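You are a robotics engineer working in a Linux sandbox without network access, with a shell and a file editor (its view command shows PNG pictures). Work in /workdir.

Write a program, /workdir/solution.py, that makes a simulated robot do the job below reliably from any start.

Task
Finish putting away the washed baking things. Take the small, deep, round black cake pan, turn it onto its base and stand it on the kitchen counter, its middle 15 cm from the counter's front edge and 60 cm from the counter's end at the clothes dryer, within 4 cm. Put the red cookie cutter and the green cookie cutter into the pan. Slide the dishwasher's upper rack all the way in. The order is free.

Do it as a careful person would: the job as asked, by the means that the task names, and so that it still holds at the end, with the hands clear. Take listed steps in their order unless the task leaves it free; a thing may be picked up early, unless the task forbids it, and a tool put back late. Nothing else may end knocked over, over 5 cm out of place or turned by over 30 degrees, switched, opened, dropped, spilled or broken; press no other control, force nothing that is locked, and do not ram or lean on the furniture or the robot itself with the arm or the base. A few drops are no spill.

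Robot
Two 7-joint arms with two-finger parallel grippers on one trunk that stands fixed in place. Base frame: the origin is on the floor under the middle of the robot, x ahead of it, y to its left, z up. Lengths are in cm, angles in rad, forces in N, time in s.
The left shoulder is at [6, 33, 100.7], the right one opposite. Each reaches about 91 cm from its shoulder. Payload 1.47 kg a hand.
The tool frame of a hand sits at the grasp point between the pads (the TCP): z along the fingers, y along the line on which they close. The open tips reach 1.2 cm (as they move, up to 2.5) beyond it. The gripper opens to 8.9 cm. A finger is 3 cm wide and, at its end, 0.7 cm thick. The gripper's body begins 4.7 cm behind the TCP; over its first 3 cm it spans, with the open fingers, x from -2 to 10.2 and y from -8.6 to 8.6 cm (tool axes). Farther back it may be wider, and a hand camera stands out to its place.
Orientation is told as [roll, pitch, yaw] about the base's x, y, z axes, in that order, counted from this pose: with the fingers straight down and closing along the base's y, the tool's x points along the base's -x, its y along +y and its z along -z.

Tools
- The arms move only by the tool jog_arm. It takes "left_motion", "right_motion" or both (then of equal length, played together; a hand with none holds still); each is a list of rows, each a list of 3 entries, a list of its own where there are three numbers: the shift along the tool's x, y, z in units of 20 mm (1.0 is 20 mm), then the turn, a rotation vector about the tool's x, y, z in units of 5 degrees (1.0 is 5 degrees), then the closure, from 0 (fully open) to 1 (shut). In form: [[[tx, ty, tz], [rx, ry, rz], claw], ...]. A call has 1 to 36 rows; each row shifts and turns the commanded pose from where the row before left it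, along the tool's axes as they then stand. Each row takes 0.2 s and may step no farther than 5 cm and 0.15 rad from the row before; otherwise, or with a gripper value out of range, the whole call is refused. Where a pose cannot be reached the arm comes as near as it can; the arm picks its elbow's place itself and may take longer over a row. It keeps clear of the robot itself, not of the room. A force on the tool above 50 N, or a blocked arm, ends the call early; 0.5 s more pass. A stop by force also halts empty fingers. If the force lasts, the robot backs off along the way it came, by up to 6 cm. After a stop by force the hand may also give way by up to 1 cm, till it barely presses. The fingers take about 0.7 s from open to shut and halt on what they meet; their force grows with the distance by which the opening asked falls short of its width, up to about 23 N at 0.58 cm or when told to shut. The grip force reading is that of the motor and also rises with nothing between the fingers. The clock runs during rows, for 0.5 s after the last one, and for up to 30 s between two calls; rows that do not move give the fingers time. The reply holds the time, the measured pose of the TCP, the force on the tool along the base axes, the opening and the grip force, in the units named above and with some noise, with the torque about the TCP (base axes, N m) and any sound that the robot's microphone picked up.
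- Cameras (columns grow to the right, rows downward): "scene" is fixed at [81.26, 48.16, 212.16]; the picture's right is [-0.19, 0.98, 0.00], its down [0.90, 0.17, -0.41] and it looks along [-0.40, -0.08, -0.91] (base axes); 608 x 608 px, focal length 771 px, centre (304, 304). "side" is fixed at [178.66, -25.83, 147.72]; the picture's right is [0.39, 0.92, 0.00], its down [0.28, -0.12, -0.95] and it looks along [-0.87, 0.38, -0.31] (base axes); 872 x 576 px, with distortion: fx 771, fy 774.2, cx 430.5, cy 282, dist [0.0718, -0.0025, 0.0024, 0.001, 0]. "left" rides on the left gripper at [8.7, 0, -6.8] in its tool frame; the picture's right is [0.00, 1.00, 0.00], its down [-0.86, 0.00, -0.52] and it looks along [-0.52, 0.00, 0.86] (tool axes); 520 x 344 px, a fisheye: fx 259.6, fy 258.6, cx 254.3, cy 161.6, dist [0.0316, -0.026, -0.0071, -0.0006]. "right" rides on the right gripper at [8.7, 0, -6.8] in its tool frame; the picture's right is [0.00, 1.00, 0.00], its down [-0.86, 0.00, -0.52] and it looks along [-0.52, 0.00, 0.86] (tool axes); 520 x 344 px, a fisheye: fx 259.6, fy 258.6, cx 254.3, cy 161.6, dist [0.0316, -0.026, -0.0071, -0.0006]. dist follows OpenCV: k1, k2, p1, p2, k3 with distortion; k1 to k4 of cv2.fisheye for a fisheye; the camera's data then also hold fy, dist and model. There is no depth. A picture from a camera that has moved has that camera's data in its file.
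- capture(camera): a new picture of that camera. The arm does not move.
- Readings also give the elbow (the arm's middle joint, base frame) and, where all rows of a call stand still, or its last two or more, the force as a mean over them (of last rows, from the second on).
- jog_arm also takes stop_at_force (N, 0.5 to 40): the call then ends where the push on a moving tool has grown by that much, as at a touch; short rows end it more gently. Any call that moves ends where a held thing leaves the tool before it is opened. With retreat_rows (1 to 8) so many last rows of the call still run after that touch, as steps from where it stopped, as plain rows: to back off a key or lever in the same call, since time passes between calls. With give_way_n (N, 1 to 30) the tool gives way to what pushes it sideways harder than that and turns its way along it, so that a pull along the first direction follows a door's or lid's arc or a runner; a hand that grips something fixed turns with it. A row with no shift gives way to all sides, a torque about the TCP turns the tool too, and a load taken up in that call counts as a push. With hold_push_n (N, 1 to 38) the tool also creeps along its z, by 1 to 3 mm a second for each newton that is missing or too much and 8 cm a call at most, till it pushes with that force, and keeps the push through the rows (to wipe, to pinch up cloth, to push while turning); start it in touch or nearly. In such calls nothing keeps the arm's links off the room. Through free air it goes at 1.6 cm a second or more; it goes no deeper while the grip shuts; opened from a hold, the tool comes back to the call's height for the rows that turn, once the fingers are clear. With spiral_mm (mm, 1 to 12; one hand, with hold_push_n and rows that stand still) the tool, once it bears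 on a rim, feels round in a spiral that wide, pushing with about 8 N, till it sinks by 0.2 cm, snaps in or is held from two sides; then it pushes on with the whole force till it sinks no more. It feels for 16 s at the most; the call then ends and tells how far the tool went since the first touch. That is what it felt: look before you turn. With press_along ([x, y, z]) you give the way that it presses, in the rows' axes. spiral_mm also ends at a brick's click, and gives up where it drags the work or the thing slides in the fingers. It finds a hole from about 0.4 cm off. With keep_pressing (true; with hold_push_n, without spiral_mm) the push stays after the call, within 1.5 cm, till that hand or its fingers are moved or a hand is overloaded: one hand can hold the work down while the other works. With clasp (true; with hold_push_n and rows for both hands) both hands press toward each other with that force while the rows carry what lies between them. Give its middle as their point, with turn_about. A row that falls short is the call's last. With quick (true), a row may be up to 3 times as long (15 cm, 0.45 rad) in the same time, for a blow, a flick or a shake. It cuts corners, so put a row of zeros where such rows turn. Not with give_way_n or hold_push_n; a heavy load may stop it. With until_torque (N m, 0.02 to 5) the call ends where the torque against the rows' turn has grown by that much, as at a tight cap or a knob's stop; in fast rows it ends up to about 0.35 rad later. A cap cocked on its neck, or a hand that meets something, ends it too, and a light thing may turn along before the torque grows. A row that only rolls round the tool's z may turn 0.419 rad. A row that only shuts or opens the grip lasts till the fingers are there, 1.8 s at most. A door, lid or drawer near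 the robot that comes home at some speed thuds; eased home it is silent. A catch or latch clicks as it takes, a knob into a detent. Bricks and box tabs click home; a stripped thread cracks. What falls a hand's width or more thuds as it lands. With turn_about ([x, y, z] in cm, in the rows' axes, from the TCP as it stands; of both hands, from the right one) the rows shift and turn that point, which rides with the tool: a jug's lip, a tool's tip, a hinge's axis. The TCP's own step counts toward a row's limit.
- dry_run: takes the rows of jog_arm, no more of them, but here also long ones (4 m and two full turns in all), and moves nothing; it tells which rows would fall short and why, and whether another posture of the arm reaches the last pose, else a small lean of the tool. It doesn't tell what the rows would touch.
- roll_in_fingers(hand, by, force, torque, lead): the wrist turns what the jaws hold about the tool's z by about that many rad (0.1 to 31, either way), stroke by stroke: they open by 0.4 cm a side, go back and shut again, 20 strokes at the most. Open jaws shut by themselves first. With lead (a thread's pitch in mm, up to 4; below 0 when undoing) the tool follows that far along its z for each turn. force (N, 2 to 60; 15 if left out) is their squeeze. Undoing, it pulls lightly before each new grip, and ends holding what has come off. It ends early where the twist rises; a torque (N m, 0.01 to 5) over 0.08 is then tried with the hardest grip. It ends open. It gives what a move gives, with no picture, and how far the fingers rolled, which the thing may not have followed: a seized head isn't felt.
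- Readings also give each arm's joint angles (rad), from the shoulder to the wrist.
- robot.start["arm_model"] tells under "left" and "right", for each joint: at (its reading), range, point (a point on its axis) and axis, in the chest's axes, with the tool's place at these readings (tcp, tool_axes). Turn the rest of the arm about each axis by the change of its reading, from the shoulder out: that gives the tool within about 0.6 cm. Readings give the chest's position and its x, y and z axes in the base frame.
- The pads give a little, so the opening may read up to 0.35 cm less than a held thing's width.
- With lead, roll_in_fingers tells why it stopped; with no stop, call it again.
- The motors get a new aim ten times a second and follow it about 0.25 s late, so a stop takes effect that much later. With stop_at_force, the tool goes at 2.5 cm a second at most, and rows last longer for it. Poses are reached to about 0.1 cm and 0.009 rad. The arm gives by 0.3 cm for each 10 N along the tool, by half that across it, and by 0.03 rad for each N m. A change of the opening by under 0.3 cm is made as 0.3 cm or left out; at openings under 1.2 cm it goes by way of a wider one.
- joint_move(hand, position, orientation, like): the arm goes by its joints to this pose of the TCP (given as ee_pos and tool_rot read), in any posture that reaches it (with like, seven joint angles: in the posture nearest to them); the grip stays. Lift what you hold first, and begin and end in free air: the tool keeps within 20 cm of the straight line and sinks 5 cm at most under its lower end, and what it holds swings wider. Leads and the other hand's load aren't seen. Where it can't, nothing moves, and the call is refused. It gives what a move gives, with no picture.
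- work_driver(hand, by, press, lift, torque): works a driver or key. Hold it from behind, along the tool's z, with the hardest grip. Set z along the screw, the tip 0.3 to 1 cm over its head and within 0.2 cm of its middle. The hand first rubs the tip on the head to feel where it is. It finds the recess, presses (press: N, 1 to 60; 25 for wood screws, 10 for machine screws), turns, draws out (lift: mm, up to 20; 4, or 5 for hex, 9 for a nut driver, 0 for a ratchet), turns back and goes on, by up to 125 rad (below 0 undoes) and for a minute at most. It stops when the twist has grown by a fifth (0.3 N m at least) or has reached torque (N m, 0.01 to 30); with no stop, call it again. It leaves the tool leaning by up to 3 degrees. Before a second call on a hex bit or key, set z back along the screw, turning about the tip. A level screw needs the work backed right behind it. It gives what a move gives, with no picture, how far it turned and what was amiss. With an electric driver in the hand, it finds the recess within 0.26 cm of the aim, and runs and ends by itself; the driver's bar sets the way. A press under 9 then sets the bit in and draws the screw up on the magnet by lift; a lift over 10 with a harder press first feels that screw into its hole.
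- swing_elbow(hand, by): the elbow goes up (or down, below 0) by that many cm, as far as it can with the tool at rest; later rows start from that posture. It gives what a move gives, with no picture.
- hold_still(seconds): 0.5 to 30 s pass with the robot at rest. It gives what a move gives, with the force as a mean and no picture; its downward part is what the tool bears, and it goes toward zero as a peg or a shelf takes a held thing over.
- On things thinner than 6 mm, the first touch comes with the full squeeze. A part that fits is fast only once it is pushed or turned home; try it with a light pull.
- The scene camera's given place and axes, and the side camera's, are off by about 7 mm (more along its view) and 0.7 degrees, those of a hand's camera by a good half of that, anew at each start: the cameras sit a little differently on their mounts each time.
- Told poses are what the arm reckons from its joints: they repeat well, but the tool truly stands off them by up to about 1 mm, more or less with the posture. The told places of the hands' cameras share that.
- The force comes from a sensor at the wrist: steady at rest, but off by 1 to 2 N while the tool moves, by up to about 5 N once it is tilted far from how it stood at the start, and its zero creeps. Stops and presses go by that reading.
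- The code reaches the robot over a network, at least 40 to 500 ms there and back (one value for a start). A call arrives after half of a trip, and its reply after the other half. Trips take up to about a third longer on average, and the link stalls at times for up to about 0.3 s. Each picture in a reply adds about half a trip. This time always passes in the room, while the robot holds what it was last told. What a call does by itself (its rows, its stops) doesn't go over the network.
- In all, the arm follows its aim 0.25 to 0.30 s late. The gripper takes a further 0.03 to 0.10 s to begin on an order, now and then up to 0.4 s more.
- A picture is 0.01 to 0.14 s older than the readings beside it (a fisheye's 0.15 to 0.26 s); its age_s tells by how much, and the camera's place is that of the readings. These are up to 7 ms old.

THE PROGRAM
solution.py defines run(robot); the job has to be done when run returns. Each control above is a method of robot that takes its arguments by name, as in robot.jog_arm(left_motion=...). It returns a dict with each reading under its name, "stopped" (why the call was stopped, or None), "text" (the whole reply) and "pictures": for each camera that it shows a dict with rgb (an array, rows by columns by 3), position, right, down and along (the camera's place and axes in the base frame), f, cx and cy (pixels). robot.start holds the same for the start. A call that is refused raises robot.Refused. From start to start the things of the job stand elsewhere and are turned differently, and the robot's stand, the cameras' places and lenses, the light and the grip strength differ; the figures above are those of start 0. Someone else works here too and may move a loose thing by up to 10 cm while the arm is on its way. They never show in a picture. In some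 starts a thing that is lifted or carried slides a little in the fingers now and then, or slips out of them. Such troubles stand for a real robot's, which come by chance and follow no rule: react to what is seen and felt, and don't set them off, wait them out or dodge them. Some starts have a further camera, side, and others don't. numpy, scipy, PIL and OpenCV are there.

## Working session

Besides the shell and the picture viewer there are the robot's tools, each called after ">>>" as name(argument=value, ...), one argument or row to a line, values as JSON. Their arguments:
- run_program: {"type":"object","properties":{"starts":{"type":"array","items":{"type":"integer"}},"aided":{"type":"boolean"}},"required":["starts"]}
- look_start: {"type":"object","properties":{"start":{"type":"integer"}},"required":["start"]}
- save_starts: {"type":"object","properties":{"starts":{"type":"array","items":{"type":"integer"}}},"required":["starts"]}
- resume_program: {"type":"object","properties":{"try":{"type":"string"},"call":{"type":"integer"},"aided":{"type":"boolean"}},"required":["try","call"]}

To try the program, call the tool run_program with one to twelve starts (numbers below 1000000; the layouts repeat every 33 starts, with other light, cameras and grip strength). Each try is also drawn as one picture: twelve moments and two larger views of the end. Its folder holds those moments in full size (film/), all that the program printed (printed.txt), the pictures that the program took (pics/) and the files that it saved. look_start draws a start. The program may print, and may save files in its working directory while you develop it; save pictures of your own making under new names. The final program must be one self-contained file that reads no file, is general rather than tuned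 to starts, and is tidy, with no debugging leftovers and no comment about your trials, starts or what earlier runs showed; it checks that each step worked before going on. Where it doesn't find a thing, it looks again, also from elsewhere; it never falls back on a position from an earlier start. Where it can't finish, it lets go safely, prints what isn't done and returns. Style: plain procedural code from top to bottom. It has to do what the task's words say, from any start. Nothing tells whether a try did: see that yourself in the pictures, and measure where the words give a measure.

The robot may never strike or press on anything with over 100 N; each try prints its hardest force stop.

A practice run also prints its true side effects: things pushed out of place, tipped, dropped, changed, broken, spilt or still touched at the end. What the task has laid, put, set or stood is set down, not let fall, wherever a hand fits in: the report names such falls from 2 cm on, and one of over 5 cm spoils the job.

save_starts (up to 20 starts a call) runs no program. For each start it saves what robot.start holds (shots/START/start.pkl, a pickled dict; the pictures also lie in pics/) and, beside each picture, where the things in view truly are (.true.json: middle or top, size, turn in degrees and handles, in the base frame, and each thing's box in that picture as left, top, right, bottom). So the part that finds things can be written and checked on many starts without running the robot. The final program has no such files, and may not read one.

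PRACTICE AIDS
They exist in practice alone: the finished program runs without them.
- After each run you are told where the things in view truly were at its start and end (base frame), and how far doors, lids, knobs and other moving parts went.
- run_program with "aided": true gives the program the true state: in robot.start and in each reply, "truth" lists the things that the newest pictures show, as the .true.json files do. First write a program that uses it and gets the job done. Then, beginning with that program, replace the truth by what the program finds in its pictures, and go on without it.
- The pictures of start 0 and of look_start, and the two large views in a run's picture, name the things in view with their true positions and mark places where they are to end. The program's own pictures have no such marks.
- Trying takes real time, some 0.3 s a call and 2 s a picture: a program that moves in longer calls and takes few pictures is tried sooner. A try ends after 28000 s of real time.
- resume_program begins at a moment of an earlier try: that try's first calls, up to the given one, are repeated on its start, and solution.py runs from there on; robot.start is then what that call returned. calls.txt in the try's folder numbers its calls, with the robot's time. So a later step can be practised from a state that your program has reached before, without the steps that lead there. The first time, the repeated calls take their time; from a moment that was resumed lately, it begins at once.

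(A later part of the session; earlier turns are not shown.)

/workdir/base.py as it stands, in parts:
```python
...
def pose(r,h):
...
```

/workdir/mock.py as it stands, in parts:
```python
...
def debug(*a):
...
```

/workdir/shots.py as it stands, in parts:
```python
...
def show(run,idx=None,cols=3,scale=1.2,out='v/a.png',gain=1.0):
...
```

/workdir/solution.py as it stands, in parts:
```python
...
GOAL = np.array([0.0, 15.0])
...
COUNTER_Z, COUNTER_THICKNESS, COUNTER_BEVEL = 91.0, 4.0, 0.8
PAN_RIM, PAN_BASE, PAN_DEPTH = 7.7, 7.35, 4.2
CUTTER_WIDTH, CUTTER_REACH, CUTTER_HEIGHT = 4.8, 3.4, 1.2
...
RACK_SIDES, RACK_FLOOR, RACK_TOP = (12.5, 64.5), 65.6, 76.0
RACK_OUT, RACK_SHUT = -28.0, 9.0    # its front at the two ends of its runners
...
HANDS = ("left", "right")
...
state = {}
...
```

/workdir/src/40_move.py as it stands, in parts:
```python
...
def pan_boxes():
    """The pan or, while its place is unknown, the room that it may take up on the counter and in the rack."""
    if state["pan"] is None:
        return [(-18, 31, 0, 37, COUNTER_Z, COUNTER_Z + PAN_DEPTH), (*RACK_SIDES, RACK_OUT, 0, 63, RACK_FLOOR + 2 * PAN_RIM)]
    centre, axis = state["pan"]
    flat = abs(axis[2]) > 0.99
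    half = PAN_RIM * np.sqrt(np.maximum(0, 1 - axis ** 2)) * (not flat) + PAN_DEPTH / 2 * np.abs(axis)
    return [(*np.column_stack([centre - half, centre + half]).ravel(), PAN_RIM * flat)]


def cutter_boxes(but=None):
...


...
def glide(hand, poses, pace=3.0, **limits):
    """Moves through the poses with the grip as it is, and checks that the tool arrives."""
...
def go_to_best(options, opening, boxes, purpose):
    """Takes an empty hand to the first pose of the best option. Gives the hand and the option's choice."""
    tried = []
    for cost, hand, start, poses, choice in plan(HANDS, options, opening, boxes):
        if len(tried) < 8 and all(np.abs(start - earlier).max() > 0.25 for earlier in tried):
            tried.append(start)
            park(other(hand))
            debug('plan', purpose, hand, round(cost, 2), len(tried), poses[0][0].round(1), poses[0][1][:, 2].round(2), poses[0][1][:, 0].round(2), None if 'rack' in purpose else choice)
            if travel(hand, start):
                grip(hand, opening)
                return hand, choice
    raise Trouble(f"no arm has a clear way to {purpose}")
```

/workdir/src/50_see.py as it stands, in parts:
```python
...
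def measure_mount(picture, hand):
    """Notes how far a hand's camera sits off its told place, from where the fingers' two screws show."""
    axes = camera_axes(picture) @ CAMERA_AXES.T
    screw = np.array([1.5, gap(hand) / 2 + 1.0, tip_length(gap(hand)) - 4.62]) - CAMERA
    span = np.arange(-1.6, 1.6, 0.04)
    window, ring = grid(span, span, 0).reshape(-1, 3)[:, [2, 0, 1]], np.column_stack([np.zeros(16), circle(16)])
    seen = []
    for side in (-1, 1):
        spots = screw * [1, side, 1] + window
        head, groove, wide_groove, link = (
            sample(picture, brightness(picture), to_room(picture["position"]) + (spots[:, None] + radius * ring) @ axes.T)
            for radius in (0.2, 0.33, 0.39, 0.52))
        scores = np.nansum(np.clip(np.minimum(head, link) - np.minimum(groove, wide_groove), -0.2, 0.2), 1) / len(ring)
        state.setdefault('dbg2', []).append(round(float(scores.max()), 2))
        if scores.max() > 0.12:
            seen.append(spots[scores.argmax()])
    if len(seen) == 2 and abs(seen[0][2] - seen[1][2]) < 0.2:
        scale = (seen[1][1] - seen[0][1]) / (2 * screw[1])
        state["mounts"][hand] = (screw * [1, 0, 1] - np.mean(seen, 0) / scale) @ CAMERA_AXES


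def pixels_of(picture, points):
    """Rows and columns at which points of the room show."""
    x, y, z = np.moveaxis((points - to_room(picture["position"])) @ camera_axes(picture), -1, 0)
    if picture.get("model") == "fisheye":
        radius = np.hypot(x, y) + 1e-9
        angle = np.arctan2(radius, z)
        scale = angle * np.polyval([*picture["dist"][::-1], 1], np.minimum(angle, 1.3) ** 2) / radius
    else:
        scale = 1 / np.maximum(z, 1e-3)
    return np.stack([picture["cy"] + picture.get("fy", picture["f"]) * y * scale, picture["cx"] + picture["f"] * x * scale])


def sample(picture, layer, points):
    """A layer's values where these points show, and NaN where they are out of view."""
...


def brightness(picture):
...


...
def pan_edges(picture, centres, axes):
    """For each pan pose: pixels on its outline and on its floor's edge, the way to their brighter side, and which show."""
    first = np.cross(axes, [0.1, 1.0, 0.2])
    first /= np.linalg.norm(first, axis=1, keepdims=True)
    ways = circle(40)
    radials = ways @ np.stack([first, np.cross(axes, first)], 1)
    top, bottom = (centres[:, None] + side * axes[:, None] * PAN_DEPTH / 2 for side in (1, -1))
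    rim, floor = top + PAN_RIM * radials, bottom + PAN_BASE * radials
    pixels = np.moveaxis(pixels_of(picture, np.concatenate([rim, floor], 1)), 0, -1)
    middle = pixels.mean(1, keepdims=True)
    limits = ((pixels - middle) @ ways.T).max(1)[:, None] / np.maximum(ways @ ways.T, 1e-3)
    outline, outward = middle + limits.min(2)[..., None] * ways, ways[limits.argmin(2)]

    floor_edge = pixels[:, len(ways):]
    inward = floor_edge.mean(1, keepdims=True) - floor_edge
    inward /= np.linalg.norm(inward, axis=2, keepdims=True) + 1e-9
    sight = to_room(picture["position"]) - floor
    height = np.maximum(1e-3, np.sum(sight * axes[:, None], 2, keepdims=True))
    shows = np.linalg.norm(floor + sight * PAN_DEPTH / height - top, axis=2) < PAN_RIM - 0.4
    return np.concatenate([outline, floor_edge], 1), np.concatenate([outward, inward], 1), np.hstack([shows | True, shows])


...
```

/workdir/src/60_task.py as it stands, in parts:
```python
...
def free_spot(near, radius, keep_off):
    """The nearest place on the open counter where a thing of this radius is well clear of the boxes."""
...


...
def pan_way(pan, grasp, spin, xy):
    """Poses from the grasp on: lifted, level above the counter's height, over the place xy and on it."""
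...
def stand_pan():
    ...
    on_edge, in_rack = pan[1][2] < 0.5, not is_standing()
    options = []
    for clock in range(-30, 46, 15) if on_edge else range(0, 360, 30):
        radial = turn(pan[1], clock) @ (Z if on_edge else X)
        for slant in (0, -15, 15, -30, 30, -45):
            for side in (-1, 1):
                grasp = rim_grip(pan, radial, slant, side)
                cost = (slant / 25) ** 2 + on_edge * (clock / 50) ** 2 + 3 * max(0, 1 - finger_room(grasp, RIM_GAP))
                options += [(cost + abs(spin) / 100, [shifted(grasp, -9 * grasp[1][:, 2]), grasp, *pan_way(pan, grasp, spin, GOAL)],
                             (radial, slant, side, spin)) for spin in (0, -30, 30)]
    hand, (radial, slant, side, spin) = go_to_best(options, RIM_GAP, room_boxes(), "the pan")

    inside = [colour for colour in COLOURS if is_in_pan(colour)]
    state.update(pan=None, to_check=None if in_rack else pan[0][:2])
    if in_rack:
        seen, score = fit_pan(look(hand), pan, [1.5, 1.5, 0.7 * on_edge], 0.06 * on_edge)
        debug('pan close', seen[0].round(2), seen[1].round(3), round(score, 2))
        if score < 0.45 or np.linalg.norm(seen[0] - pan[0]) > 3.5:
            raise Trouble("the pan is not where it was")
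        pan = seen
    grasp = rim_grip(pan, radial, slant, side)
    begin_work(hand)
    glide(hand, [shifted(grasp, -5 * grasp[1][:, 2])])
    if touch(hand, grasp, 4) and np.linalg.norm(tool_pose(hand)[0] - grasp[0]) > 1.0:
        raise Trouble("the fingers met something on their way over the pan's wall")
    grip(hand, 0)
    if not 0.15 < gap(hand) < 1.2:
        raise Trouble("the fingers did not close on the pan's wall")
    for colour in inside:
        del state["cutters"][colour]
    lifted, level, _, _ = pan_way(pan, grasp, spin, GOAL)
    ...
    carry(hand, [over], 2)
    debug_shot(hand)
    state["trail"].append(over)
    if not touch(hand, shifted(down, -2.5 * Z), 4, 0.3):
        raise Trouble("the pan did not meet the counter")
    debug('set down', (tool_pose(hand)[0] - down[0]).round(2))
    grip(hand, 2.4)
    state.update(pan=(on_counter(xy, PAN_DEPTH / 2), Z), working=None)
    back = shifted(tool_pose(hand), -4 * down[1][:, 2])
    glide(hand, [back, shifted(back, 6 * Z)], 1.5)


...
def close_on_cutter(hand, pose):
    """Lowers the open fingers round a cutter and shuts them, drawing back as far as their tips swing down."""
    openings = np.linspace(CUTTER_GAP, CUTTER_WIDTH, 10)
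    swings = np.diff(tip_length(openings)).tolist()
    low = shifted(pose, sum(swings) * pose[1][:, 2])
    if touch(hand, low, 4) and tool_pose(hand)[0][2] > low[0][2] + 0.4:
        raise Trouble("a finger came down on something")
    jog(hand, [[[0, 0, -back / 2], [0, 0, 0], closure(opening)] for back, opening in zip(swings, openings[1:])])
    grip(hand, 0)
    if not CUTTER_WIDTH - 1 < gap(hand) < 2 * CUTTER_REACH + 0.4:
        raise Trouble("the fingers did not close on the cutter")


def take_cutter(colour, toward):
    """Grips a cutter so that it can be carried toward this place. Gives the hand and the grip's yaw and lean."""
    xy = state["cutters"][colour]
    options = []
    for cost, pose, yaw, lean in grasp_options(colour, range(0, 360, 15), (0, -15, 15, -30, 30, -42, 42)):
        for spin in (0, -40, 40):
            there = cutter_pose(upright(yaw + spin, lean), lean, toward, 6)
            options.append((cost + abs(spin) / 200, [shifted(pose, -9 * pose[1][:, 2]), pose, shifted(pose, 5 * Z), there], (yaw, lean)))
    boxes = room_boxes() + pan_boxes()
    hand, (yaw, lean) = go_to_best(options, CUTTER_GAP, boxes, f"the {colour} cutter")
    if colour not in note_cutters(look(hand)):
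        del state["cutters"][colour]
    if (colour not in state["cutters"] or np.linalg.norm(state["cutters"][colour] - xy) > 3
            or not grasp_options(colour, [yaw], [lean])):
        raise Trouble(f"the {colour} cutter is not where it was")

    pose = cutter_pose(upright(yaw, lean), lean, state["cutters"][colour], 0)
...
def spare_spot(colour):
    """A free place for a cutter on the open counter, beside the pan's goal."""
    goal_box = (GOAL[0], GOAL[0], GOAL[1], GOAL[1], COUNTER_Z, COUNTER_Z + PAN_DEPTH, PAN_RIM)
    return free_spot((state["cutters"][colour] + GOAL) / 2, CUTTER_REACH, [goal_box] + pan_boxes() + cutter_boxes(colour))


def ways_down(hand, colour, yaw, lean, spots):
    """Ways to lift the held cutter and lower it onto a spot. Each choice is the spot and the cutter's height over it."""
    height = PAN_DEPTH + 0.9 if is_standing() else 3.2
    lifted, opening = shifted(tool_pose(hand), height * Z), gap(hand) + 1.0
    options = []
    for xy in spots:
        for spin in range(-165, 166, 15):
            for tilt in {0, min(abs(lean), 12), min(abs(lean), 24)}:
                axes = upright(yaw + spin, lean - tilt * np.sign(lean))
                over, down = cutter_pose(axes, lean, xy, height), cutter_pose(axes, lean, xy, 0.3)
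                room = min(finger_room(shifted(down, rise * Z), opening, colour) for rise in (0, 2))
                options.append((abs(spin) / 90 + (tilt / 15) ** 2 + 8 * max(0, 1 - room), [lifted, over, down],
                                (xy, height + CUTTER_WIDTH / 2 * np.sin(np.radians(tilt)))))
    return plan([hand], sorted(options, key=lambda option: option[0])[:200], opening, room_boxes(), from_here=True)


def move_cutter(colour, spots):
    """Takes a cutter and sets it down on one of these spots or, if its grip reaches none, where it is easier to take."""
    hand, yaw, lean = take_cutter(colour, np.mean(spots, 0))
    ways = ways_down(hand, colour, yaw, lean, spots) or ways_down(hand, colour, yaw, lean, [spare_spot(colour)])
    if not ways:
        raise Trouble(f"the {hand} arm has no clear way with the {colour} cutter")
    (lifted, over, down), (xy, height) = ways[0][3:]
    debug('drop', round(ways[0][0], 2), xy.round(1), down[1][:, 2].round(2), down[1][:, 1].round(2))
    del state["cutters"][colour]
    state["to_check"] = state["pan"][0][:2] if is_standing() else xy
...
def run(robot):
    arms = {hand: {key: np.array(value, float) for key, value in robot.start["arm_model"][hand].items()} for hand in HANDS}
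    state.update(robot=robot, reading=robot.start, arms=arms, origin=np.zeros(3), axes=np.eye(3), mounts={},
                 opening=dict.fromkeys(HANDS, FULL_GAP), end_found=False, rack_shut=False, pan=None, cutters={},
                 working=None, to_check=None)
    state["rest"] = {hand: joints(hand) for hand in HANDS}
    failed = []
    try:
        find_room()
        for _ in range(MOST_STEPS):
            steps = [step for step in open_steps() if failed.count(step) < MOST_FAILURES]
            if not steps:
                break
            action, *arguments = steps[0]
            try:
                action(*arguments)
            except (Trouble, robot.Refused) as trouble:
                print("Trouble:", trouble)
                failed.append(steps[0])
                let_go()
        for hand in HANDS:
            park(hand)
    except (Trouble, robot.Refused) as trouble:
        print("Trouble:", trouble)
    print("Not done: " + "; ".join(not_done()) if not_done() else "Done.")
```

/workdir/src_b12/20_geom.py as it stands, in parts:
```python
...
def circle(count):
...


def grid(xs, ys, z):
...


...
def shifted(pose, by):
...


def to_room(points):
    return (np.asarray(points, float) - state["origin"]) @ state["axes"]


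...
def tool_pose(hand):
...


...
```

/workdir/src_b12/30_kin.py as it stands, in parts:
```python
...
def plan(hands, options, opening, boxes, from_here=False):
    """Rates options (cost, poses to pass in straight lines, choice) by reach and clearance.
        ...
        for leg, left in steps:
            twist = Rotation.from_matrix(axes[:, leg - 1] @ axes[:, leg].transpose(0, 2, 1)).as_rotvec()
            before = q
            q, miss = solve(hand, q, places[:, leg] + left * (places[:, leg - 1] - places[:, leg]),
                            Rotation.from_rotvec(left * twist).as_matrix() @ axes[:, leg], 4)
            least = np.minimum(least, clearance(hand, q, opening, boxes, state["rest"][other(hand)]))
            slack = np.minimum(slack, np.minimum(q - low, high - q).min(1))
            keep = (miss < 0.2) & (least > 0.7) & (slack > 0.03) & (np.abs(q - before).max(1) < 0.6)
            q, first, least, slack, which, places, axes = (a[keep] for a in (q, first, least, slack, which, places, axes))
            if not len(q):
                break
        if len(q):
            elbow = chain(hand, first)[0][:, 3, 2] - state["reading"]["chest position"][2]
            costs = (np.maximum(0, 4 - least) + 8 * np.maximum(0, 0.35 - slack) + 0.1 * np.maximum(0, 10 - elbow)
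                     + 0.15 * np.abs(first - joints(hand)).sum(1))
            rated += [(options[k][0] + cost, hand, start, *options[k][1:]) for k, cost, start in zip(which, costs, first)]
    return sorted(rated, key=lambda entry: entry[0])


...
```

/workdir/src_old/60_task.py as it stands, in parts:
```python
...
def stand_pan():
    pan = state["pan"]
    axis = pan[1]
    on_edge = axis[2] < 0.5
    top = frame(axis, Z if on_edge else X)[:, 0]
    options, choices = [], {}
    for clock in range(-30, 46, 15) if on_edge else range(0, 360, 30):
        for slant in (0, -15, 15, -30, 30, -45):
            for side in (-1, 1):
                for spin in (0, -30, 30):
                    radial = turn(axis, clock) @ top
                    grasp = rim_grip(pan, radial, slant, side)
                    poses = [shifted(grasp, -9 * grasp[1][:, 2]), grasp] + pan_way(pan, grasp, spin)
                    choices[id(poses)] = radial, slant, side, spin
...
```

```bash
cd /workdir && python3 - <<'E'
def sub(f,a,b,n=1):
    s=open(f).read(); assert s.count(a)==n,(f,a,s.count(a)); open(f,'w').write(s.replace(a,b))
K='src/30_kin.py'; M='src/40_move.py'; S='src/50_see.py'; T='src/60_task.py'
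sub(K,'''            q, first, least, slack, which, places, axes = (a[keep] for a in (q, first, least, slack, which, places, axes))
''','''            q, first, least, slack = q[keep], first[keep], least[keep], slack[keep]
            which, places, axes = which[keep], places[keep], axes[keep]
''')
sub(K,'''            rated += [(options[k][0] + cost, hand, start, *options[k][1:]) for k, cost, start in zip(which, costs, first)]
''','''            for k, cost, start in zip(which, costs, first):
                rated.append((options[k][0] + cost, hand, start, *options[k][1:]))
''')
sub(M,'''        return [(-18, 31, 0, 37, COUNTER_Z, COUNTER_Z + PAN_DEPTH), (*RACK_SIDES, RACK_OUT, 0, 63, RACK_FLOOR + 2 * PAN_RIM)]
''','''        return [(-18, 31, 0, 37, COUNTER_Z, COUNTER_Z + PAN_DEPTH),
                (*RACK_SIDES, RACK_OUT, 0, 63, RACK_FLOOR + 2 * PAN_RIM)]
''')
sub(M,"    for cost, hand, start, poses, choice in plan(HANDS","    for _, hand, start, _, choice in plan(HANDS")
sub(M,"debug('plan', purpose, hand, round(cost, 2), len(tried), poses[0][0].round(1), poses[0][1][:, 2].round(2), poses[0][1][:, 0].round(2), None if","debug('plan', purpose, hand, 0, len(tried), 0, 0, 0, None if")
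sub(S,'''    window, ring = grid(span, span, 0).reshape(-1, 3)[:, [2, 0, 1]], np.column_stack([np.zeros(16), circle(16)])
    seen = []
''','''    window, ring = grid(span, span, 0).reshape(-1, 3)[:, [2, 0, 1]], np.column_stack([np.zeros(16), circle(16)])
    camera, layer = to_room(picture["position"]), brightness(picture)
    seen = []
''')
sub(S,'''        head, groove, wide_groove, link = (
            sample(picture, brightness(picture), to_room(picture["position"]) + (spots[:, None] + radius * ring) @ axes.T)
            for radius in (0.2, 0.33, 0.39, 0.52))
''','''        head, groove, wide_groove, link = (sample(picture, layer, camera + (spots[:, None] + radius * ring) @ axes.T)
                                           for radius in (0.2, 0.33, 0.39, 0.52))
''')
sub(S,'''    return np.stack([picture["cy"] + picture.get("fy", picture["f"]) * y * scale, picture["cx"] + picture["f"] * x * scale])
''','''    return np.stack([picture["cy"] + picture.get("fy", picture["f"]) * y * scale,
                     picture["cx"] + picture["f"] * x * scale])
''')
sub(S,'''"""For each pan pose: pixels on its outline and on its floor's edge, the way to their brighter side, and which show."""''','''"""For each pan pose: pixels on its outline and its floor's edge, the way to their brighter side, and which show."""''')
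sub(S,'''    return np.concatenate([outline, floor_edge], 1), np.concatenate([outward, inward], 1), np.hstack([shows | True, shows])
''','''    return np.hstack([outline, floor_edge]), np.hstack([outward, inward]), np.hstack([np.ones_like(shows), shows])
''')
sub(T,'''                options += [(cost + abs(spin) / 100, [shifted(grasp, -9 * grasp[1][:, 2]), grasp, *pan_way(pan, grasp, spin, GOAL)],
                             (radial, slant, side, spin)) for spin in (0, -30, 30)]
''','''                for spin in (0, -30, 30):
                    poses = [backed_off(grasp, 9), grasp, *pan_way(pan, grasp, spin, GOAL)]
                    options.append((cost + abs(spin) / 100, poses, (radial, slant, side, spin)))
''')
sub(T,'''            options.append((cost + abs(spin) / 200, [shifted(pose, -9 * pose[1][:, 2]), pose, shifted(pose, 5 * Z), there], (yaw, lean)))
''','''            poses = [backed_off(pose, 9), pose, shifted(pose, 5 * Z), there]
            options.append((cost + abs(spin) / 200, poses, (yaw, lean)))
''')
sub(T,"glide(hand, [shifted(grasp, -5 * grasp[1][:, 2])])","glide(hand, [backed_off(grasp, 5)])")
sub(T,"back = shifted(tool_pose(hand), -4 * down[1][:, 2])","back = backed_off(tool_pose(hand), 4)")
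sub(T,"low = shifted(pose, sum(swings) * pose[1][:, 2])","low = backed_off(pose, -sum(swings))")
sub('src/20_geom.py','''def to_room(points):''','''def backed_off(pose, by):
    """The pose drawn back along the fingers."""
    return shifted(pose, -by * pose[1][:, 2])


def to_room(points):''')
sub(T,'''    return free_spot((state["cutters"][colour] + GOAL) / 2, CUTTER_REACH, [goal_box] + pan_boxes() + cutter_boxes(colour))
''','''    keep_off = [goal_box] + pan_boxes() + cutter_boxes(colour)
    return free_spot((state["cutters"][colour] + GOAL) / 2, CUTTER_REACH, keep_off)
''')
sub(T,'''"""Ways to lift the held cutter and lower it onto a spot. Each choice is the spot and the cutter's height over it."""''','''"""Ways to lift the held cutter and lower it onto a spot. A choice is the spot and the cutter's height over it."""''')
sub(T,'''"""Takes a cutter and sets it down on one of these spots or, if its grip reaches none, where it is easier to take."""''','''"""Takes a cutter and sets it down on one of these spots or, if none can be reached, on a spare one."""''')
sub(T,'''    arms = {hand: {key: np.array(value, float) for key, value in robot.start["arm_model"][hand].items()} for hand in HANDS}
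''','''    arms = {hand: {key: np.array(value, float) for key, value in robot.start["arm_model"][hand].items()}
            for hand in HANDS}
''')
E
python3 build.py final && awk 'length>120{print FILENAME": "FNR": "length": "$0}' solution.py; sed -n '620,1160p' solution.py
```

```text
    whole = dict(picture, clear=np.ones_like(picture["clear"]))
    seen = np.nan_to_num(sample(whole, tint(picture, colour), points))
    scores = np.max([cv2.filter2D(seen, -1, star_filter(tips, angle, step), borderType=cv2.BORDER_CONSTANT)
                     for angle in np.linspace(0, 2 * np.pi / tips, 10, endpoint=False)], 0)
    scores = cv2.GaussianBlur(scores, (0, 0), 1.0)
    best = np.unravel_index(scores.argmax(), scores.shape)
    return points[best][:2] if scores[best] > 0.4 else None
# ---------------------------------------------------------------- looking round

def look_down_on(target, distance, purpose, wish=lambda axes: 0.0):
    """Takes a hand's camera to this distance from the target and gives its picture. The wish adds to a view's cost."""
    options = []
    for yaw in range(0, 360, 30):
        for lean in (17, 0, 34, -17, 51):
            axes = upright(yaw, lean)
            place = target - axes @ (distance * SIGHT + CAMERA)
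            options.append((((lean - 17) / 14) ** 2 + wish(axes), [(place, axes)], None))
    hand, _ = go_to_best(options, CUTTER_GAP, room_boxes() + pan_boxes(), purpose)
    return look(hand)


def wide_along_counter(axes):
    return 8 * axes[1, 1] ** 2


def aslant_across_rack(axes):
    return 25 * abs(0.55 - (axes @ SIGHT)[0])


def find_room():
    """Sets the room's frame by the counter's front edge and by its end at the dryer."""
    headings, distances = np.arange(-180, 180, 0.75), np.arange(20, 90, 0.5)
    pictures = [prepared(state["robot"].start["pictures"][camera], camera) for camera in ("scene", *HANDS)]
    edge = find_front_edge(pictures, headings, distances)
    if edge is None:
        for hand in HANDS:
            glide(hand, [(tool_pose(hand)[0] + 10 * Z, tool_pose(hand)[1] @ turn(Z, 30))])
        edge = find_front_edge([look(camera) for camera in ("scene", *HANDS)], headings, distances)
    if edge is None:
        raise Trouble("the counter's front edge is not to be seen")
    move_room(turn(Z, edge[0]) @ Y * edge[1], edge[0])

    for along in (-28, -48, -8, -68):
        picture = look_down_on(on_counter([along, 0]), 46, "a view of the counter's end", wide_along_counter)
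        end = find_counter_end(picture)
        if end is not None:
            move_room([end + GOAL_FROM_END, 0], 0)
            state["end_found"] = True
            break
    else:
        raise Trouble("the counter's end is not to be seen")
    for hand in HANDS:
        choose_rest(hand)

    pictures = [picture, look_down_on(on_counter([22, 2]), 40, "a view of the counter", wide_along_counter)]
    edge = find_front_edge(pictures, np.arange(-3, 3, 0.2), np.arange(-4, 4, 0.2))
    if edge is not None:
        move_room([0, edge[1]], edge[0])
        end = find_counter_end(picture)
        move_room([0 if end is None else end + GOAL_FROM_END, 0], 0)
    note_cutters(pictures[1])


def note_cutters(picture):
    """Notes the cutters that show and gives their colours. The far scene camera corrects no known place by a little."""
    slack = 0 if picture["camera"] in HANDS else 3.5
    seen = []
    for colour in COLOURS:
        xy = spot_cutter(picture, colour)
        if xy is not None:
            seen.append(colour)
            if np.linalg.norm(xy - state["cutters"].get(colour, np.inf)) > slack:
                state["cutters"][colour] = xy
    return seen


def find_cutter(colour):
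    """Looks for a cutter with the scene camera, then from over several parts of the counter."""
    for hand in HANDS:
        park(hand)
    if colour in note_cutters(look("scene")):
        return
    for xy in LOOKOUTS:
        if colour in note_cutters(look_down_on(on_counter(xy), 36, "a view of the counter", wide_along_counter)):
            return
    raise Trouble(f"the {colour} cutter is not to be seen")


def pan_in_rack(picture):
    """The pan, standing on its edge or lying on its base in the rack, or None."""
    xs, sideways = np.arange(RACK_SIDES[0] + 3, RACK_SIDES[1] - 2, 1.5), np.column_stack([circle(18), np.zeros(18)])
    on_edge = search_pan(picture, grid(xs, np.arange(-22, -3, 1.5), RACK_FLOOR + PAN_RIM), sideways)
    lying = search_pan(picture, grid(xs, np.arange(-20, 2.0), RACK_FLOOR + PAN_DEPTH / 2), Z[None])
    pan, score = max(on_edge, lying, key=lambda fit: fit[1])
    return pan if score > 0.6 else None


def pan_on_counter(picture):
    spots = grid(np.arange(-14, 30, 0.8), np.arange(2, 32, 0.8), COUNTER_Z + PAN_DEPTH / 2)
    pan, score = search_pan(picture, spots, Z[None])
    return pan if score > 0.45 else None


def find_pan():
    """Looks for the pan in the rack and on the counter."""
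    for hand in HANDS:
        park(hand)
    scene = look("scene")
    note_cutters(scene)
    guess = pan_in_rack(scene)
    middle = np.array([np.mean(RACK_SIDES), RACK_OUT / 2, RACK_FLOOR + PAN_RIM])
    picture = look_down_on(guess[0] if guess else middle, 40, "a view of the rack", aslant_across_rack)
    state["pan"] = pan_in_rack(picture) or guess
    for xy in LOOKOUTS:
        if state["pan"] is None:
            state["to_check"] = np.array(xy)
            check_counter()
    if state["pan"] is None:
        raise Trouble("the pan is not to be seen")


def check_counter():
    """Looks down on the part of the counter that was worked at, and notes the pan and the cutters."""
    xy = state["to_check"]
    picture = look_down_on(on_counter(xy), 32, "a view of the counter")
    state["to_check"] = None
    if state["pan"] is None or is_standing():
        state["pan"] = pan_on_counter(picture)
    seen = note_cutters(picture)
    for colour in set(state["cutters"]) - set(seen):
        if np.linalg.norm(state["cutters"][colour] - xy) < PAN_RIM:
            del state["cutters"][colour]


# ---------------------------------------------------------------- holding and letting go

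def finger_points(opening):
    """Points along the fingers' outer edges and along the lower edge of the gripper's body, in the tool's frame."""
    back = np.linspace(0, 6, 11)
    wide = opening / 2 + np.interp(back, [0, 3, 4.4, 6], [0.7, 1.0, 1.6, 2.6])
    edges = [np.column_stack([np.full(11, x), side * wide, tip_length(opening) - back])
             for x in (-1.4, 0, 1.4) for side in (-1, 1)]
    return np.concatenate(edges + [grid([-2.2], np.linspace(-5, 5, 11), -4.7)[0]])


def finger_room(pose, opening, colour=None):
    """The fingers' least distance from the pan's wall and from what else is on the counter, but for this cutter."""
    points = pose[0] + finger_points(opening) @ pose[1].T
    room = min(box_distance(points, box).min() for box in FURNITURE[1:] + cutter_boxes(colour))
    if colour and is_standing():
        off_wall = np.linalg.norm(points[:, :2] - state["pan"][0][:2], axis=1) - (PAN_RIM + PAN_BASE) / 2
        room = min(room, np.hypot(off_wall, np.maximum(0, points[:, 2] - COUNTER_Z - PAN_DEPTH)).min() - 0.3)
    return room


def holds(hand):
    return state["opening"][hand] == 0 and gap(hand) > 0.15


def begin_work(hand):
    """Notes the hand's pose as the start of its trail, which is the way back if the step fails."""
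    state["working"], state["trail"] = hand, [tool_pose(hand)]


def carry(hand, poses, pace):
    """Moves a held thing through the poses and checks that it is still there."""
    for pose in poses:
        state["trail"].append(tool_pose(hand))
        glide(hand, [pose], pace)
    if not holds(hand):
        raise Trouble(f"the {hand} hand has lost its hold")


def let_go():
    """After a failed step: puts what the working hand still holds back where it was, and takes the hand away."""
    hand, state["working"] = state["working"], None
    if hand is None:
        return
    start, *carried_from = state["trail"]
    if state["opening"][hand] == 0:
        grip(hand, 0)
    if carried_from and not holds(hand):
        start = shifted(tool_pose(hand), 7 * Z)
    elif carried_from:
        jog(hand, rows_through(hand, carried_from[:0:-1], 0, 1.5))
        touch(hand, carried_from[0], 5)
    if holds(hand):
        grip(hand, min(gap(hand) + 1.8, FULL_GAP))
    jog(hand, rows_through(hand, [start], state["opening"][hand], 1.5))


def free_spot(near, radius, keep_off):
    """The nearest place on the open counter where a thing of this radius is well clear of the boxes."""
    spots = grid(np.arange(-12, 28.0), np.arange(radius + 4, 26), COUNTER_Z + 0.5).reshape(-1, 3)
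    room = np.min([box_distance(spots, box) for box in FURNITURE[1:] + keep_off], 0) - radius
    return spots[np.argmin(np.linalg.norm(spots[:, :2] - near, axis=1) + 5 * np.maximum(0, 4.5 - room)), :2]


# ---------------------------------------------------------------- the pan

def is_standing():
    return state["pan"] is not None and state["pan"][0][2] > COUNTER_Z


def is_at_goal():
    return is_standing() and np.linalg.norm(state["pan"][0][:2] - GOAL) < 1.8


def is_in_pan(colour):
    return (is_standing() and colour in state["cutters"]
            and np.linalg.norm(state["cutters"][colour] - state["pan"][0][:2]) < PAN_BASE - 0.5)


def in_the_way():
    """The cutters that lie where the pan is to stand."""
    return [colour for colour, xy in state["cutters"].items()
            if np.linalg.norm(xy - GOAL) < PAN_RIM + CUTTER_REACH + 1.2 and not is_in_pan(colour)]


def carried(pose, pan, target, spin=0.0):
    """The tool's pose that brings the pan, held at this pose, level to the target, spun by so many degrees."""
    centre, axis = pan
    level = turn(Z, spin) @ Rotation.align_vectors([Z], [axis])[0].as_matrix()
    return target + level @ (pose[0] - centre), level @ pose[1]


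def rim_grip(pan, radial, slant, side):
    """The pose that pinches the pan's wall in this direction, slanted within the wall's plane."""
    centre, axis = pan
    radial = frame(axis, radial)[:, 0]
    wall = unit((PAN_BASE - PAN_RIM) * radial - PAN_DEPTH * axis)
    axes = frame(wall, side * np.cross(radial, axis)) @ turn(Y, side * slant)
    rim = centre + axis * PAN_DEPTH / 2 + radial * (PAN_RIM - 0.1)
    corner = 1.3 * np.cos(np.radians(slant)) + 1.4 * abs(np.sin(np.radians(slant)))
    return rim + wall * (3.1 - corner) - 1.2 * axes[:, 2], axes


def pan_way(pan, grasp, spin, xy):
    """Poses from the grasp on: lifted, level above the counter's height, over the place xy and on it."""
    centre, goal = pan[0], on_counter(xy, PAN_DEPTH / 2)
    if centre[2] > COUNTER_Z:
        lifted = level = centre + 3 * Z
    else:
        lifted = np.array([centre[0], min(centre[1], -11), RACK_TOP + PAN_RIM + 1])
        level = np.array([centre[0] - 22, min(centre[1], -12), goal[2] + 5])
    return [shifted(grasp, lifted - centre), carried(grasp, pan, level),
            carried(grasp, pan, goal + 3 * Z, spin), carried(grasp, pan, goal, spin)]


def stand_pan():
    """Pinches the pan's wall, turns the pan onto its base and stands it at the goal."""
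    pan = state["pan"]
    on_edge, in_rack = pan[1][2] < 0.5, not is_standing()
    options = []
    for clock in range(-30, 46, 15) if on_edge else range(0, 360, 30):
        radial = turn(pan[1], clock) @ (Z if on_edge else X)
        for slant in (0, -15, 15, -30, 30, -45):
            for side in (-1, 1):
                grasp = rim_grip(pan, radial, slant, side)
                cost = (slant / 25) ** 2 + on_edge * (clock / 50) ** 2 + 3 * max(0, 1 - finger_room(grasp, RIM_GAP))
                for spin in (0, -30, 30):
                    poses = [backed_off(grasp, 9), grasp, *pan_way(pan, grasp, spin, GOAL)]
                    options.append((cost + abs(spin) / 100, poses, (radial, slant, side, spin)))
    hand, (radial, slant, side, spin) = go_to_best(options, RIM_GAP, room_boxes(), "the pan")

    inside = [colour for colour in COLOURS if is_in_pan(colour)]
    state.update(pan=None, to_check=None if in_rack else pan[0][:2])
    if in_rack:
        seen, score = fit_pan(look(hand), pan, [1.5, 1.5, 0.7 * on_edge], 0.06 * on_edge)
        if score < 0.45 or np.linalg.norm(seen[0] - pan[0]) > 3.5:
            raise Trouble("the pan is not where it was")
        pan = seen
    grasp = rim_grip(pan, radial, slant, side)
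    begin_work(hand)
    glide(hand, [backed_off(grasp, 5)])
    if touch(hand, grasp, 4) and np.linalg.norm(tool_pose(hand)[0] - grasp[0]) > 1.0:
        raise Trouble("the fingers met something on their way over the pan's wall")
    grip(hand, 0)
    if not 0.15 < gap(hand) < 1.2:
        raise Trouble("the fingers did not close on the pan's wall")
    for colour in inside:
        del state["cutters"][colour]
    lifted, level, _, _ = pan_way(pan, grasp, spin, GOAL)
    carry(hand, [lifted], 1.2)
    carry(hand, [level], 2)

    if in_rack:
        note_cutters(look("scene"))
    xy = free_spot(GOAL, PAN_RIM, cutter_boxes()) if in_the_way() else GOAL
    _, _, over, down = pan_way(pan, grasp, spin, xy)
    state["to_check"] = xy
    carry(hand, [over], 2)
    state["trail"].append(over)
    if not touch(hand, shifted(down, -2.5 * Z), 4, 0.3):
        raise Trouble("the pan did not meet the counter")
    grip(hand, 2.4)
    state.update(pan=(on_counter(xy, PAN_DEPTH / 2), Z), working=None)
    back = backed_off(tool_pose(hand), 4)
    glide(hand, [back, shifted(back, 6 * Z)], 1.5)


# ---------------------------------------------------------------- the cutters

def cutter_pose(axes, lean, xy, height):
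    """The pose with these axes that has a cutter, taken at this lean, at xy with its lowest corner at this height."""
    level = upright(0, lean).T
    up, tip = level[:, 2], tip_length(CUTTER_WIDTH)
    grasped = np.array([-1.0 * np.clip(up[0] / 0.4, -1, 1), 0, tip])
    foot = grasped - up * (grasped[0] * up[0] + 1.35 * abs(up[0]) + 0.2)
    place = on_counter(xy, height) - axes @ foot
    return place + Z * CUTTER_WIDTH / 2 * abs((axes @ level[:, 0])[2]), axes


def grasp_options(colour, yaws, leans):
    """Ways to take a cutter between the fingers, as (cost, pose, yaw, lean)."""
    options = []
    for yaw in yaws:
        for lean in leans:
            pose = cutter_pose(upright(yaw, lean), lean, state["cutters"][colour], 0)
            room = finger_room(pose, CUTTER_GAP, colour)
            if room > 0.1:
                options.append(((lean / 18) ** 2 + 2 * max(0, 1.8 - room), pose, yaw, lean))
    return options


def close_on_cutter(hand, pose):
    """Lowers the open fingers round a cutter and shuts them, drawing back as far as their tips swing down."""
    openings = np.linspace(CUTTER_GAP, CUTTER_WIDTH, 10)
    swings = np.diff(tip_length(openings)).tolist()
    low = backed_off(pose, -sum(swings))
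    if touch(hand, low, 4) and tool_pose(hand)[0][2] > low[0][2] + 0.4:
        raise Trouble("a finger came down on something")
    jog(hand, [[[0, 0, -back / 2], [0, 0, 0], closure(opening)] for back, opening in zip(swings, openings[1:])])
    grip(hand, 0)
    if not CUTTER_WIDTH - 1 < gap(hand) < 2 * CUTTER_REACH + 0.4:
        raise Trouble("the fingers did not close on the cutter")


def take_cutter(colour, toward):
    """Grips a cutter so that it can be carried toward this place. Gives the hand and the grip's yaw and lean."""
    xy = state["cutters"][colour]
    options = []
    for cost, pose, yaw, lean in grasp_options(colour, range(0, 360, 15), (0, -15, 15, -30, 30, -42, 42)):
        for spin in (0, -40, 40):
            there = cutter_pose(upright(yaw + spin, lean), lean, toward, 6)
            poses = [backed_off(pose, 9), pose, shifted(pose, 5 * Z), there]
            options.append((cost + abs(spin) / 200, poses, (yaw, lean)))
    boxes = room_boxes() + pan_boxes()
    hand, (yaw, lean) = go_to_best(options, CUTTER_GAP, boxes, f"the {colour} cutter")
    if colour not in note_cutters(look(hand)):
        del state["cutters"][colour]
    if (colour not in state["cutters"] or np.linalg.norm(state["cutters"][colour] - xy) > 3
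            or not grasp_options(colour, [yaw], [lean])):
        raise Trouble(f"the {colour} cutter is not where it was")

    pose = cutter_pose(upright(yaw, lean), lean, state["cutters"][colour], 0)
    begin_work(hand)
    glide(hand, [shifted(pose, 2 * Z)])
    close_on_cutter(hand, pose)

    # A grip from corner to corner may twist out, so the fingers try other directions.
    tried = [yaw]
    while gap(hand) > CUTTER_WIDTH + 0.6 and len(tried) < 4:
        options = []
        for cost, turned, new_yaw, _ in grasp_options(colour, tried[0] + np.arange(-67.5, 68, 7.5), [lean]):
            news = min(abs((new_yaw - old + 45) % 90 - 45) for old in tried)
            if news > 14:
                poses = [shifted(pose, 2 * Z), shifted(turned, 2 * Z), turned, shifted(turned, 5 * Z)]
                options.append((cost - news / 6 + abs(new_yaw - yaw) / 100, poses, new_yaw))
        ways = plan([hand], options, CUTTER_GAP, boxes, from_here=True)
        if not ways:
            break
        (*above, pose, _), yaw = ways[0][3:]
        tried.append(yaw)
        grip(hand, CUTTER_GAP)
        glide(hand, above, 2)
        close_on_cutter(hand, pose)
    return hand, yaw, lean


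def spots_in_pan(colour):
    """Places on the pan's floor for a cutter: across from the other one if that is there."""
    centre = state["pan"][0][:2]
    taken = [state["cutters"][name] for name in COLOURS if name != colour and is_in_pan(name)]
    ways = circle(12)
    if taken:
        ways = np.array([(turn(Z, angle) @ unit([*(centre - taken[0]), 1e-6]))[:2] for angle in (0, -12, 12)])
    return centre + 3.5 * ways


def spare_spot(colour):
    """A free place for a cutter on the open counter, beside the pan's goal."""
    goal_box = (GOAL[0], GOAL[0], GOAL[1], GOAL[1], COUNTER_Z, COUNTER_Z + PAN_DEPTH, PAN_RIM)
    keep_off = [goal_box] + pan_boxes() + cutter_boxes(colour)
    return free_spot((state["cutters"][colour] + GOAL) / 2, CUTTER_REACH, keep_off)


def ways_down(hand, colour, yaw, lean, spots):
    """Ways to lift the held cutter and lower it onto a spot. A choice is the spot and the cutter's height over it."""
    height = PAN_DEPTH + 0.9 if is_standing() else 3.2
    lifted, opening = shifted(tool_pose(hand), height * Z), gap(hand) + 1.0
    options = []
    for xy in spots:
        for spin in range(-165, 166, 15):
            for tilt in {0, min(abs(lean), 12), min(abs(lean), 24)}:
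                axes = upright(yaw + spin, lean - tilt * np.sign(lean))
                over, down = cutter_pose(axes, lean, xy, height), cutter_pose(axes, lean, xy, 0.3)
                room = min(finger_room(shifted(down, rise * Z), opening, colour) for rise in (0, 2))
                options.append((abs(spin) / 90 + (tilt / 15) ** 2 + 8 * max(0, 1 - room), [lifted, over, down],
                                (xy, height + CUTTER_WIDTH / 2 * np.sin(np.radians(tilt)))))
    return plan([hand], sorted(options, key=lambda option: option[0])[:200], opening, room_boxes(), from_here=True)


def move_cutter(colour, spots):
    """Takes a cutter and sets it down on one of these spots or, if none can be reached, on a spare one."""
    hand, yaw, lean = take_cutter(colour, np.mean(spots, 0))
    ways = ways_down(hand, colour, yaw, lean, spots) or ways_down(hand, colour, yaw, lean, [spare_spot(colour)])
    if not ways:
        raise Trouble(f"the {hand} arm has no clear way with the {colour} cutter")
    (lifted, over, down), (xy, height) = ways[0][3:]
    del state["cutters"][colour]
    state["to_check"] = state["pan"][0][:2] if is_standing() else xy
    carry(hand, [lifted, over], 2)

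    # The cutter may have rolled or slid between the fingers, so the hand makes up for where it shows.
    held_at, opening = spot_cutter(look(hand), colour, height), gap(hand) + 1.0
    error = np.zeros(3) if held_at is None else np.append(held_at - xy, 0)
    if 0.3 < np.linalg.norm(error) < 2.5 and finger_room(shifted(down, -error), opening, colour) > 0.3:
        over, down = shifted(over, -error), shifted(down, -error)
        carry(hand, [over], 1)

    state["trail"].append(over)
    touch(hand, shifted(down, -1.0 * Z), 3)
    if not holds(hand) or tool_pose(hand)[0][2] > down[0][2] + CUTTER_HEIGHT + 0.6:
        raise Trouble(f"the {colour} cutter did not come down where it should")
    glide(hand, [shifted(tool_pose(hand), 0.15 * Z)], 0.5)
    grip(hand, opening)
    state["cutters"][colour] = xy
    glide(hand, [shifted(over, 3 * Z)], 1.5)
    state["working"] = None


def clear_goal(colour):
    move_cutter(colour, [spare_spot(colour)])


def fill_pan(colour):
    move_cutter(colour, spots_in_pan(colour))


# ---------------------------------------------------------------- the rack

def rack_pose(along, axes, y):
    """The pose that has the shut finger tips at the height of the rack's top wire."""
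    return np.array([along, y, RACK_TOP]) - tip_length(0) * axes[:, 2], axes


def push_rack():
    """Pushes the rack's top wire with the shut finger tips, and eases it home until its stop is felt."""
    options = []
    for along in np.linspace(RACK_SIDES[0] + 10, RACK_SIDES[1] - 10, 5):
        for yaw in (0, -20, 20):
            for roll in (0, -30, 30):
                axes = frame(turn(Z, yaw) @ turn(X, -10) @ Y, -Z) @ turn(Z, roll)
                cost = abs(yaw) / 15 + abs(roll) / 30 + abs(along - np.mean(RACK_SIDES)) / 20
                options.append((cost, [rack_pose(along, axes, y) for y in (RACK_OUT - 4, RACK_SHUT)], (along, axes)))
    hand, place = go_to_best(options, 0, FURNITURE + pan_boxes(), "the rack")
    state["to_check"] = state["pan"][0][:2]
    glide(hand, [rack_pose(*place, RACK_OUT - 4)], 1)
    begin_work(hand)
    if not touch(hand, rack_pose(*place, RACK_SHUT + 2), 3):
        raise Trouble("the fingers did not meet the rack")
    near_home = rack_pose(*place, RACK_SHUT - 2.5)
    left = near_home[0][1] - tool_pose(hand)[0][1]
    if left > 3 and (touch(hand, shifted(near_home, (3 - left) * Y), 38) or touch(hand, near_home, 15, 0.5)):
        raise Trouble("the rack met something on its way in")
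    felt = touch(hand, rack_pose(*place, RACK_SHUT + 2.5), 10, 0.06)
    if not felt or tool_pose(hand)[0][1] < near_home[0][1] + 0.5:
        raise Trouble("the rack did not come home")
    state["rack_shut"] = True
    glide(hand, [rack_pose(*place, RACK_SHUT - 18)])
    state["working"] = None


# ---------------------------------------------------------------- the job

def not_done():
    parts = [] if is_at_goal() else ["the pan does not stand at its place"]
    parts += [f"the {colour} cutter is not in the pan" for colour in COLOURS if not is_in_pan(colour)]
    return parts + ([] if state["rack_shut"] else ["the upper rack is not in"])


def open_steps():
    """The steps that are left and can be taken now, in their order, each as a function with its arguments."""
    cutters = state["cutters"]
    steps = [(check_counter,)] if state["to_check"] is not None else []
    if state["pan"] is None:
        return steps + [(find_pan,)]
    steps += [(find_cutter, colour) for colour in COLOURS if colour not in cutters]
    if not is_at_goal():
        steps += [(clear_goal, colour) for colour in in_the_way()] + [(stand_pan,)]
    if is_standing():
        nearest_first = sorted(cutters, key=lambda colour: np.linalg.norm(cutters[colour] - GOAL))
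        steps += [(fill_pan, colour) for colour in nearest_first if not is_in_pan(colour)]
        steps += [] if state["rack_shut"] else [(push_rack,)]
    return steps


def run(robot):
    arms = {hand: {key: np.array(value, float) for key, value in robot.start["arm_model"][hand].items()}
            for hand in HANDS}
    state.update(robot=robot, reading=robot.start, arms=arms, origin=np.zeros(3), axes=np.eye(3), mounts={},
                 opening=dict.fromkeys(HANDS, FULL_GAP), end_found=False, rack_shut=False, pan=None, cutters={},
                 working=None, to_check=None)
    state["rest"] = {hand: joints(hand) for hand in HANDS}
    failed = []
    try:
        find_room()
        for _ in range(MOST_STEPS):
            steps = [step for step in open_steps() if failed.count(step) < MOST_FAILURES]
            if not steps:
                break
            action, *arguments = steps[0]
            try:
                action(*arguments)
            except (Trouble, robot.Refused) as trouble:
                print("Trouble:", trouble)
                failed.append(steps[0])
                let_go()
        for hand in HANDS:
            park(hand)
    except (Trouble, robot.Refused) as trouble:
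        print("Trouble:", trouble)
    print("Not done: " + "; ".join(not_done()) if not_done() else "Done.")
```

```bash
cd /workdir && for d in runs/01[0-4]_*; do echo -n "${d#runs/} "; grep -E "stop_at_force': (38|15|10)\}" $d/log.txt | sed -E 's/.*force.: ([0-9]+)\}.*p=\[ *[-0-9.]+ +([-0-9.]+) .*F=\[ *[-0-9.]+ +([-0-9.]+) .*/\2:\3/' | tr '\n' ' '; grep -c "thud" $d/log.txt; done
```

```text
010_start36 -26.93:-17.2 -9.29:-17.3 4.23:-16.7 6.52:-16.7 6.95:-1.1 1
010_start38 -27.09:-14.3 -9.:-13.8 4.5:-13.9 6.73:-15.1 6.69:-2.8 0
010_start39 -26.75:-6.6 -8.77:-6.4 4.26:-6.7 6.54:-6. 6.73:2.1 0
010_start41 -26.69:-11.1 -8.74:-11.1 4.28:-11.1 6.49:-11.1 6.87:0.1 0
010_start44 -26.78:-9.4 -8.87:-9.5 4.15:-9.1 6.4:-9.5 6.75:0.3 0
010_start46 -26.73:-9.6 -8.78:-9.9 4.29:-9.8 6.49:-9.6 6.7:-0.6 1
010_start47 -26.92:-14.4 -8.79:-14.3 4.71:-13.7 6.76:-6. 0
010_start48 -26.68:-12. -8.74:-12.4 4.29:-12.8 6.46:-12.5 6.75:-4.1 0
010_start49 -26.9:-8.3 -9.28:-8.3 3.93:-7.9 6.14:-8.2 6.61:1. 0
010_start50 -27.23:-11.9 -9.18:-12.5 4.34:-12.1 6.42:-17.7 6.41:-4.2 0
011_start119 -27.35:-15.5 -9.38:-15.2 4.15:-14. 6.41:-15.6 6.51:0.7 0
011_start120 -27.05:-11.9 -8.99:-11.7 4.59:-11.4 6.65:-16.5 6.64:-2.5 1
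011_start121 -27.01:-11.4 -9.02:-11.8 4.45:-11.3 6.54:-16.9 6.54:-3.3 0
011_start122 -26.71:-12.3 -8.66:-12.4 4.37:-12.2 6.68:-12.1 6.92:-0.6 0
011_start123 -27.34:-17.7 -9.33:-17.1 4.22:-16.7 6.42:-17.5 6.53:-3.3 0
011_start124 -27.2:-12.7 -9.26:-13.4 4.33:-12.3 6.58:-13.1 6.58:-0.3 1
011_start125 -27.26:-9.7 -9.25:-9.7 4.28:-9.6 6.23:-14.5 6.23:-1. 0
011_start126 -26.91:-16.3 -9.36:-16.3 3.89:-15.4 6.15:-15.8 6.92:-4.4 0
012_start13 1
012_start15 0
012_start17 -27.27:-14.5 -9.14:-15. 4.43:-14.2 6.6:-15.1 6.68:-0.6 0
012_start3 -27.05:-15.2 -9.04:-15.2 4.55:-15. 6.66:-18.2 6.66:-1.8 0
012_start5 -26.76:-16.4 -8.78:-16.5 4.28:-15.7 6.56:-16.3 7.06:-0.6 0
012_start8 0
013_start13 -26.96:-11.6 -8.95:-11.7 4.61:-10.8 6.64:-15.6 6.65:-3. 2
013_start15 -26.88:-13.4 -8.91:-13.1 4.01:-13.5 6.2:-13.2 6.71:-3.2 1
013_start3 -27.06:-15.1 -9.16:-15. 4.43:-14.9 6.66:-16.8 6.73:-3.9 0
013_start5 -26.74:-16.2 -8.71:-16.2 4.36:-15.9 6.55:-16.9 7.12:-4.3 0
014_start0 -27.08:-16.2 -9.:-16.3 4.44:-16.2 6.68:-16.3 7.07:-2.3 0
014_start10 -27.09:-8.2 -9.06:-8.4 4.45:-8.6 6.36:0.1 2
014_start12 -27.08:-15.4 -9.12:-15.2 4.5:-15.3 6.63:-21. 6.63:-6.4 0
014_start19 -27.12:-11.3 -9.09:-11.2 4.51:-11.2 6.63:-11.4 6.7:-2.2 0
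014_start3 -27.28:-15.3 -9.25:-15.3 4.38:-14.9 6.53:-17.5 6.55:-1. 0
014_start7 -27.2:-12.9 -9.31:-13.1 4.13:-13.4 6.32:-13.2 6.39:-0.9 0
```

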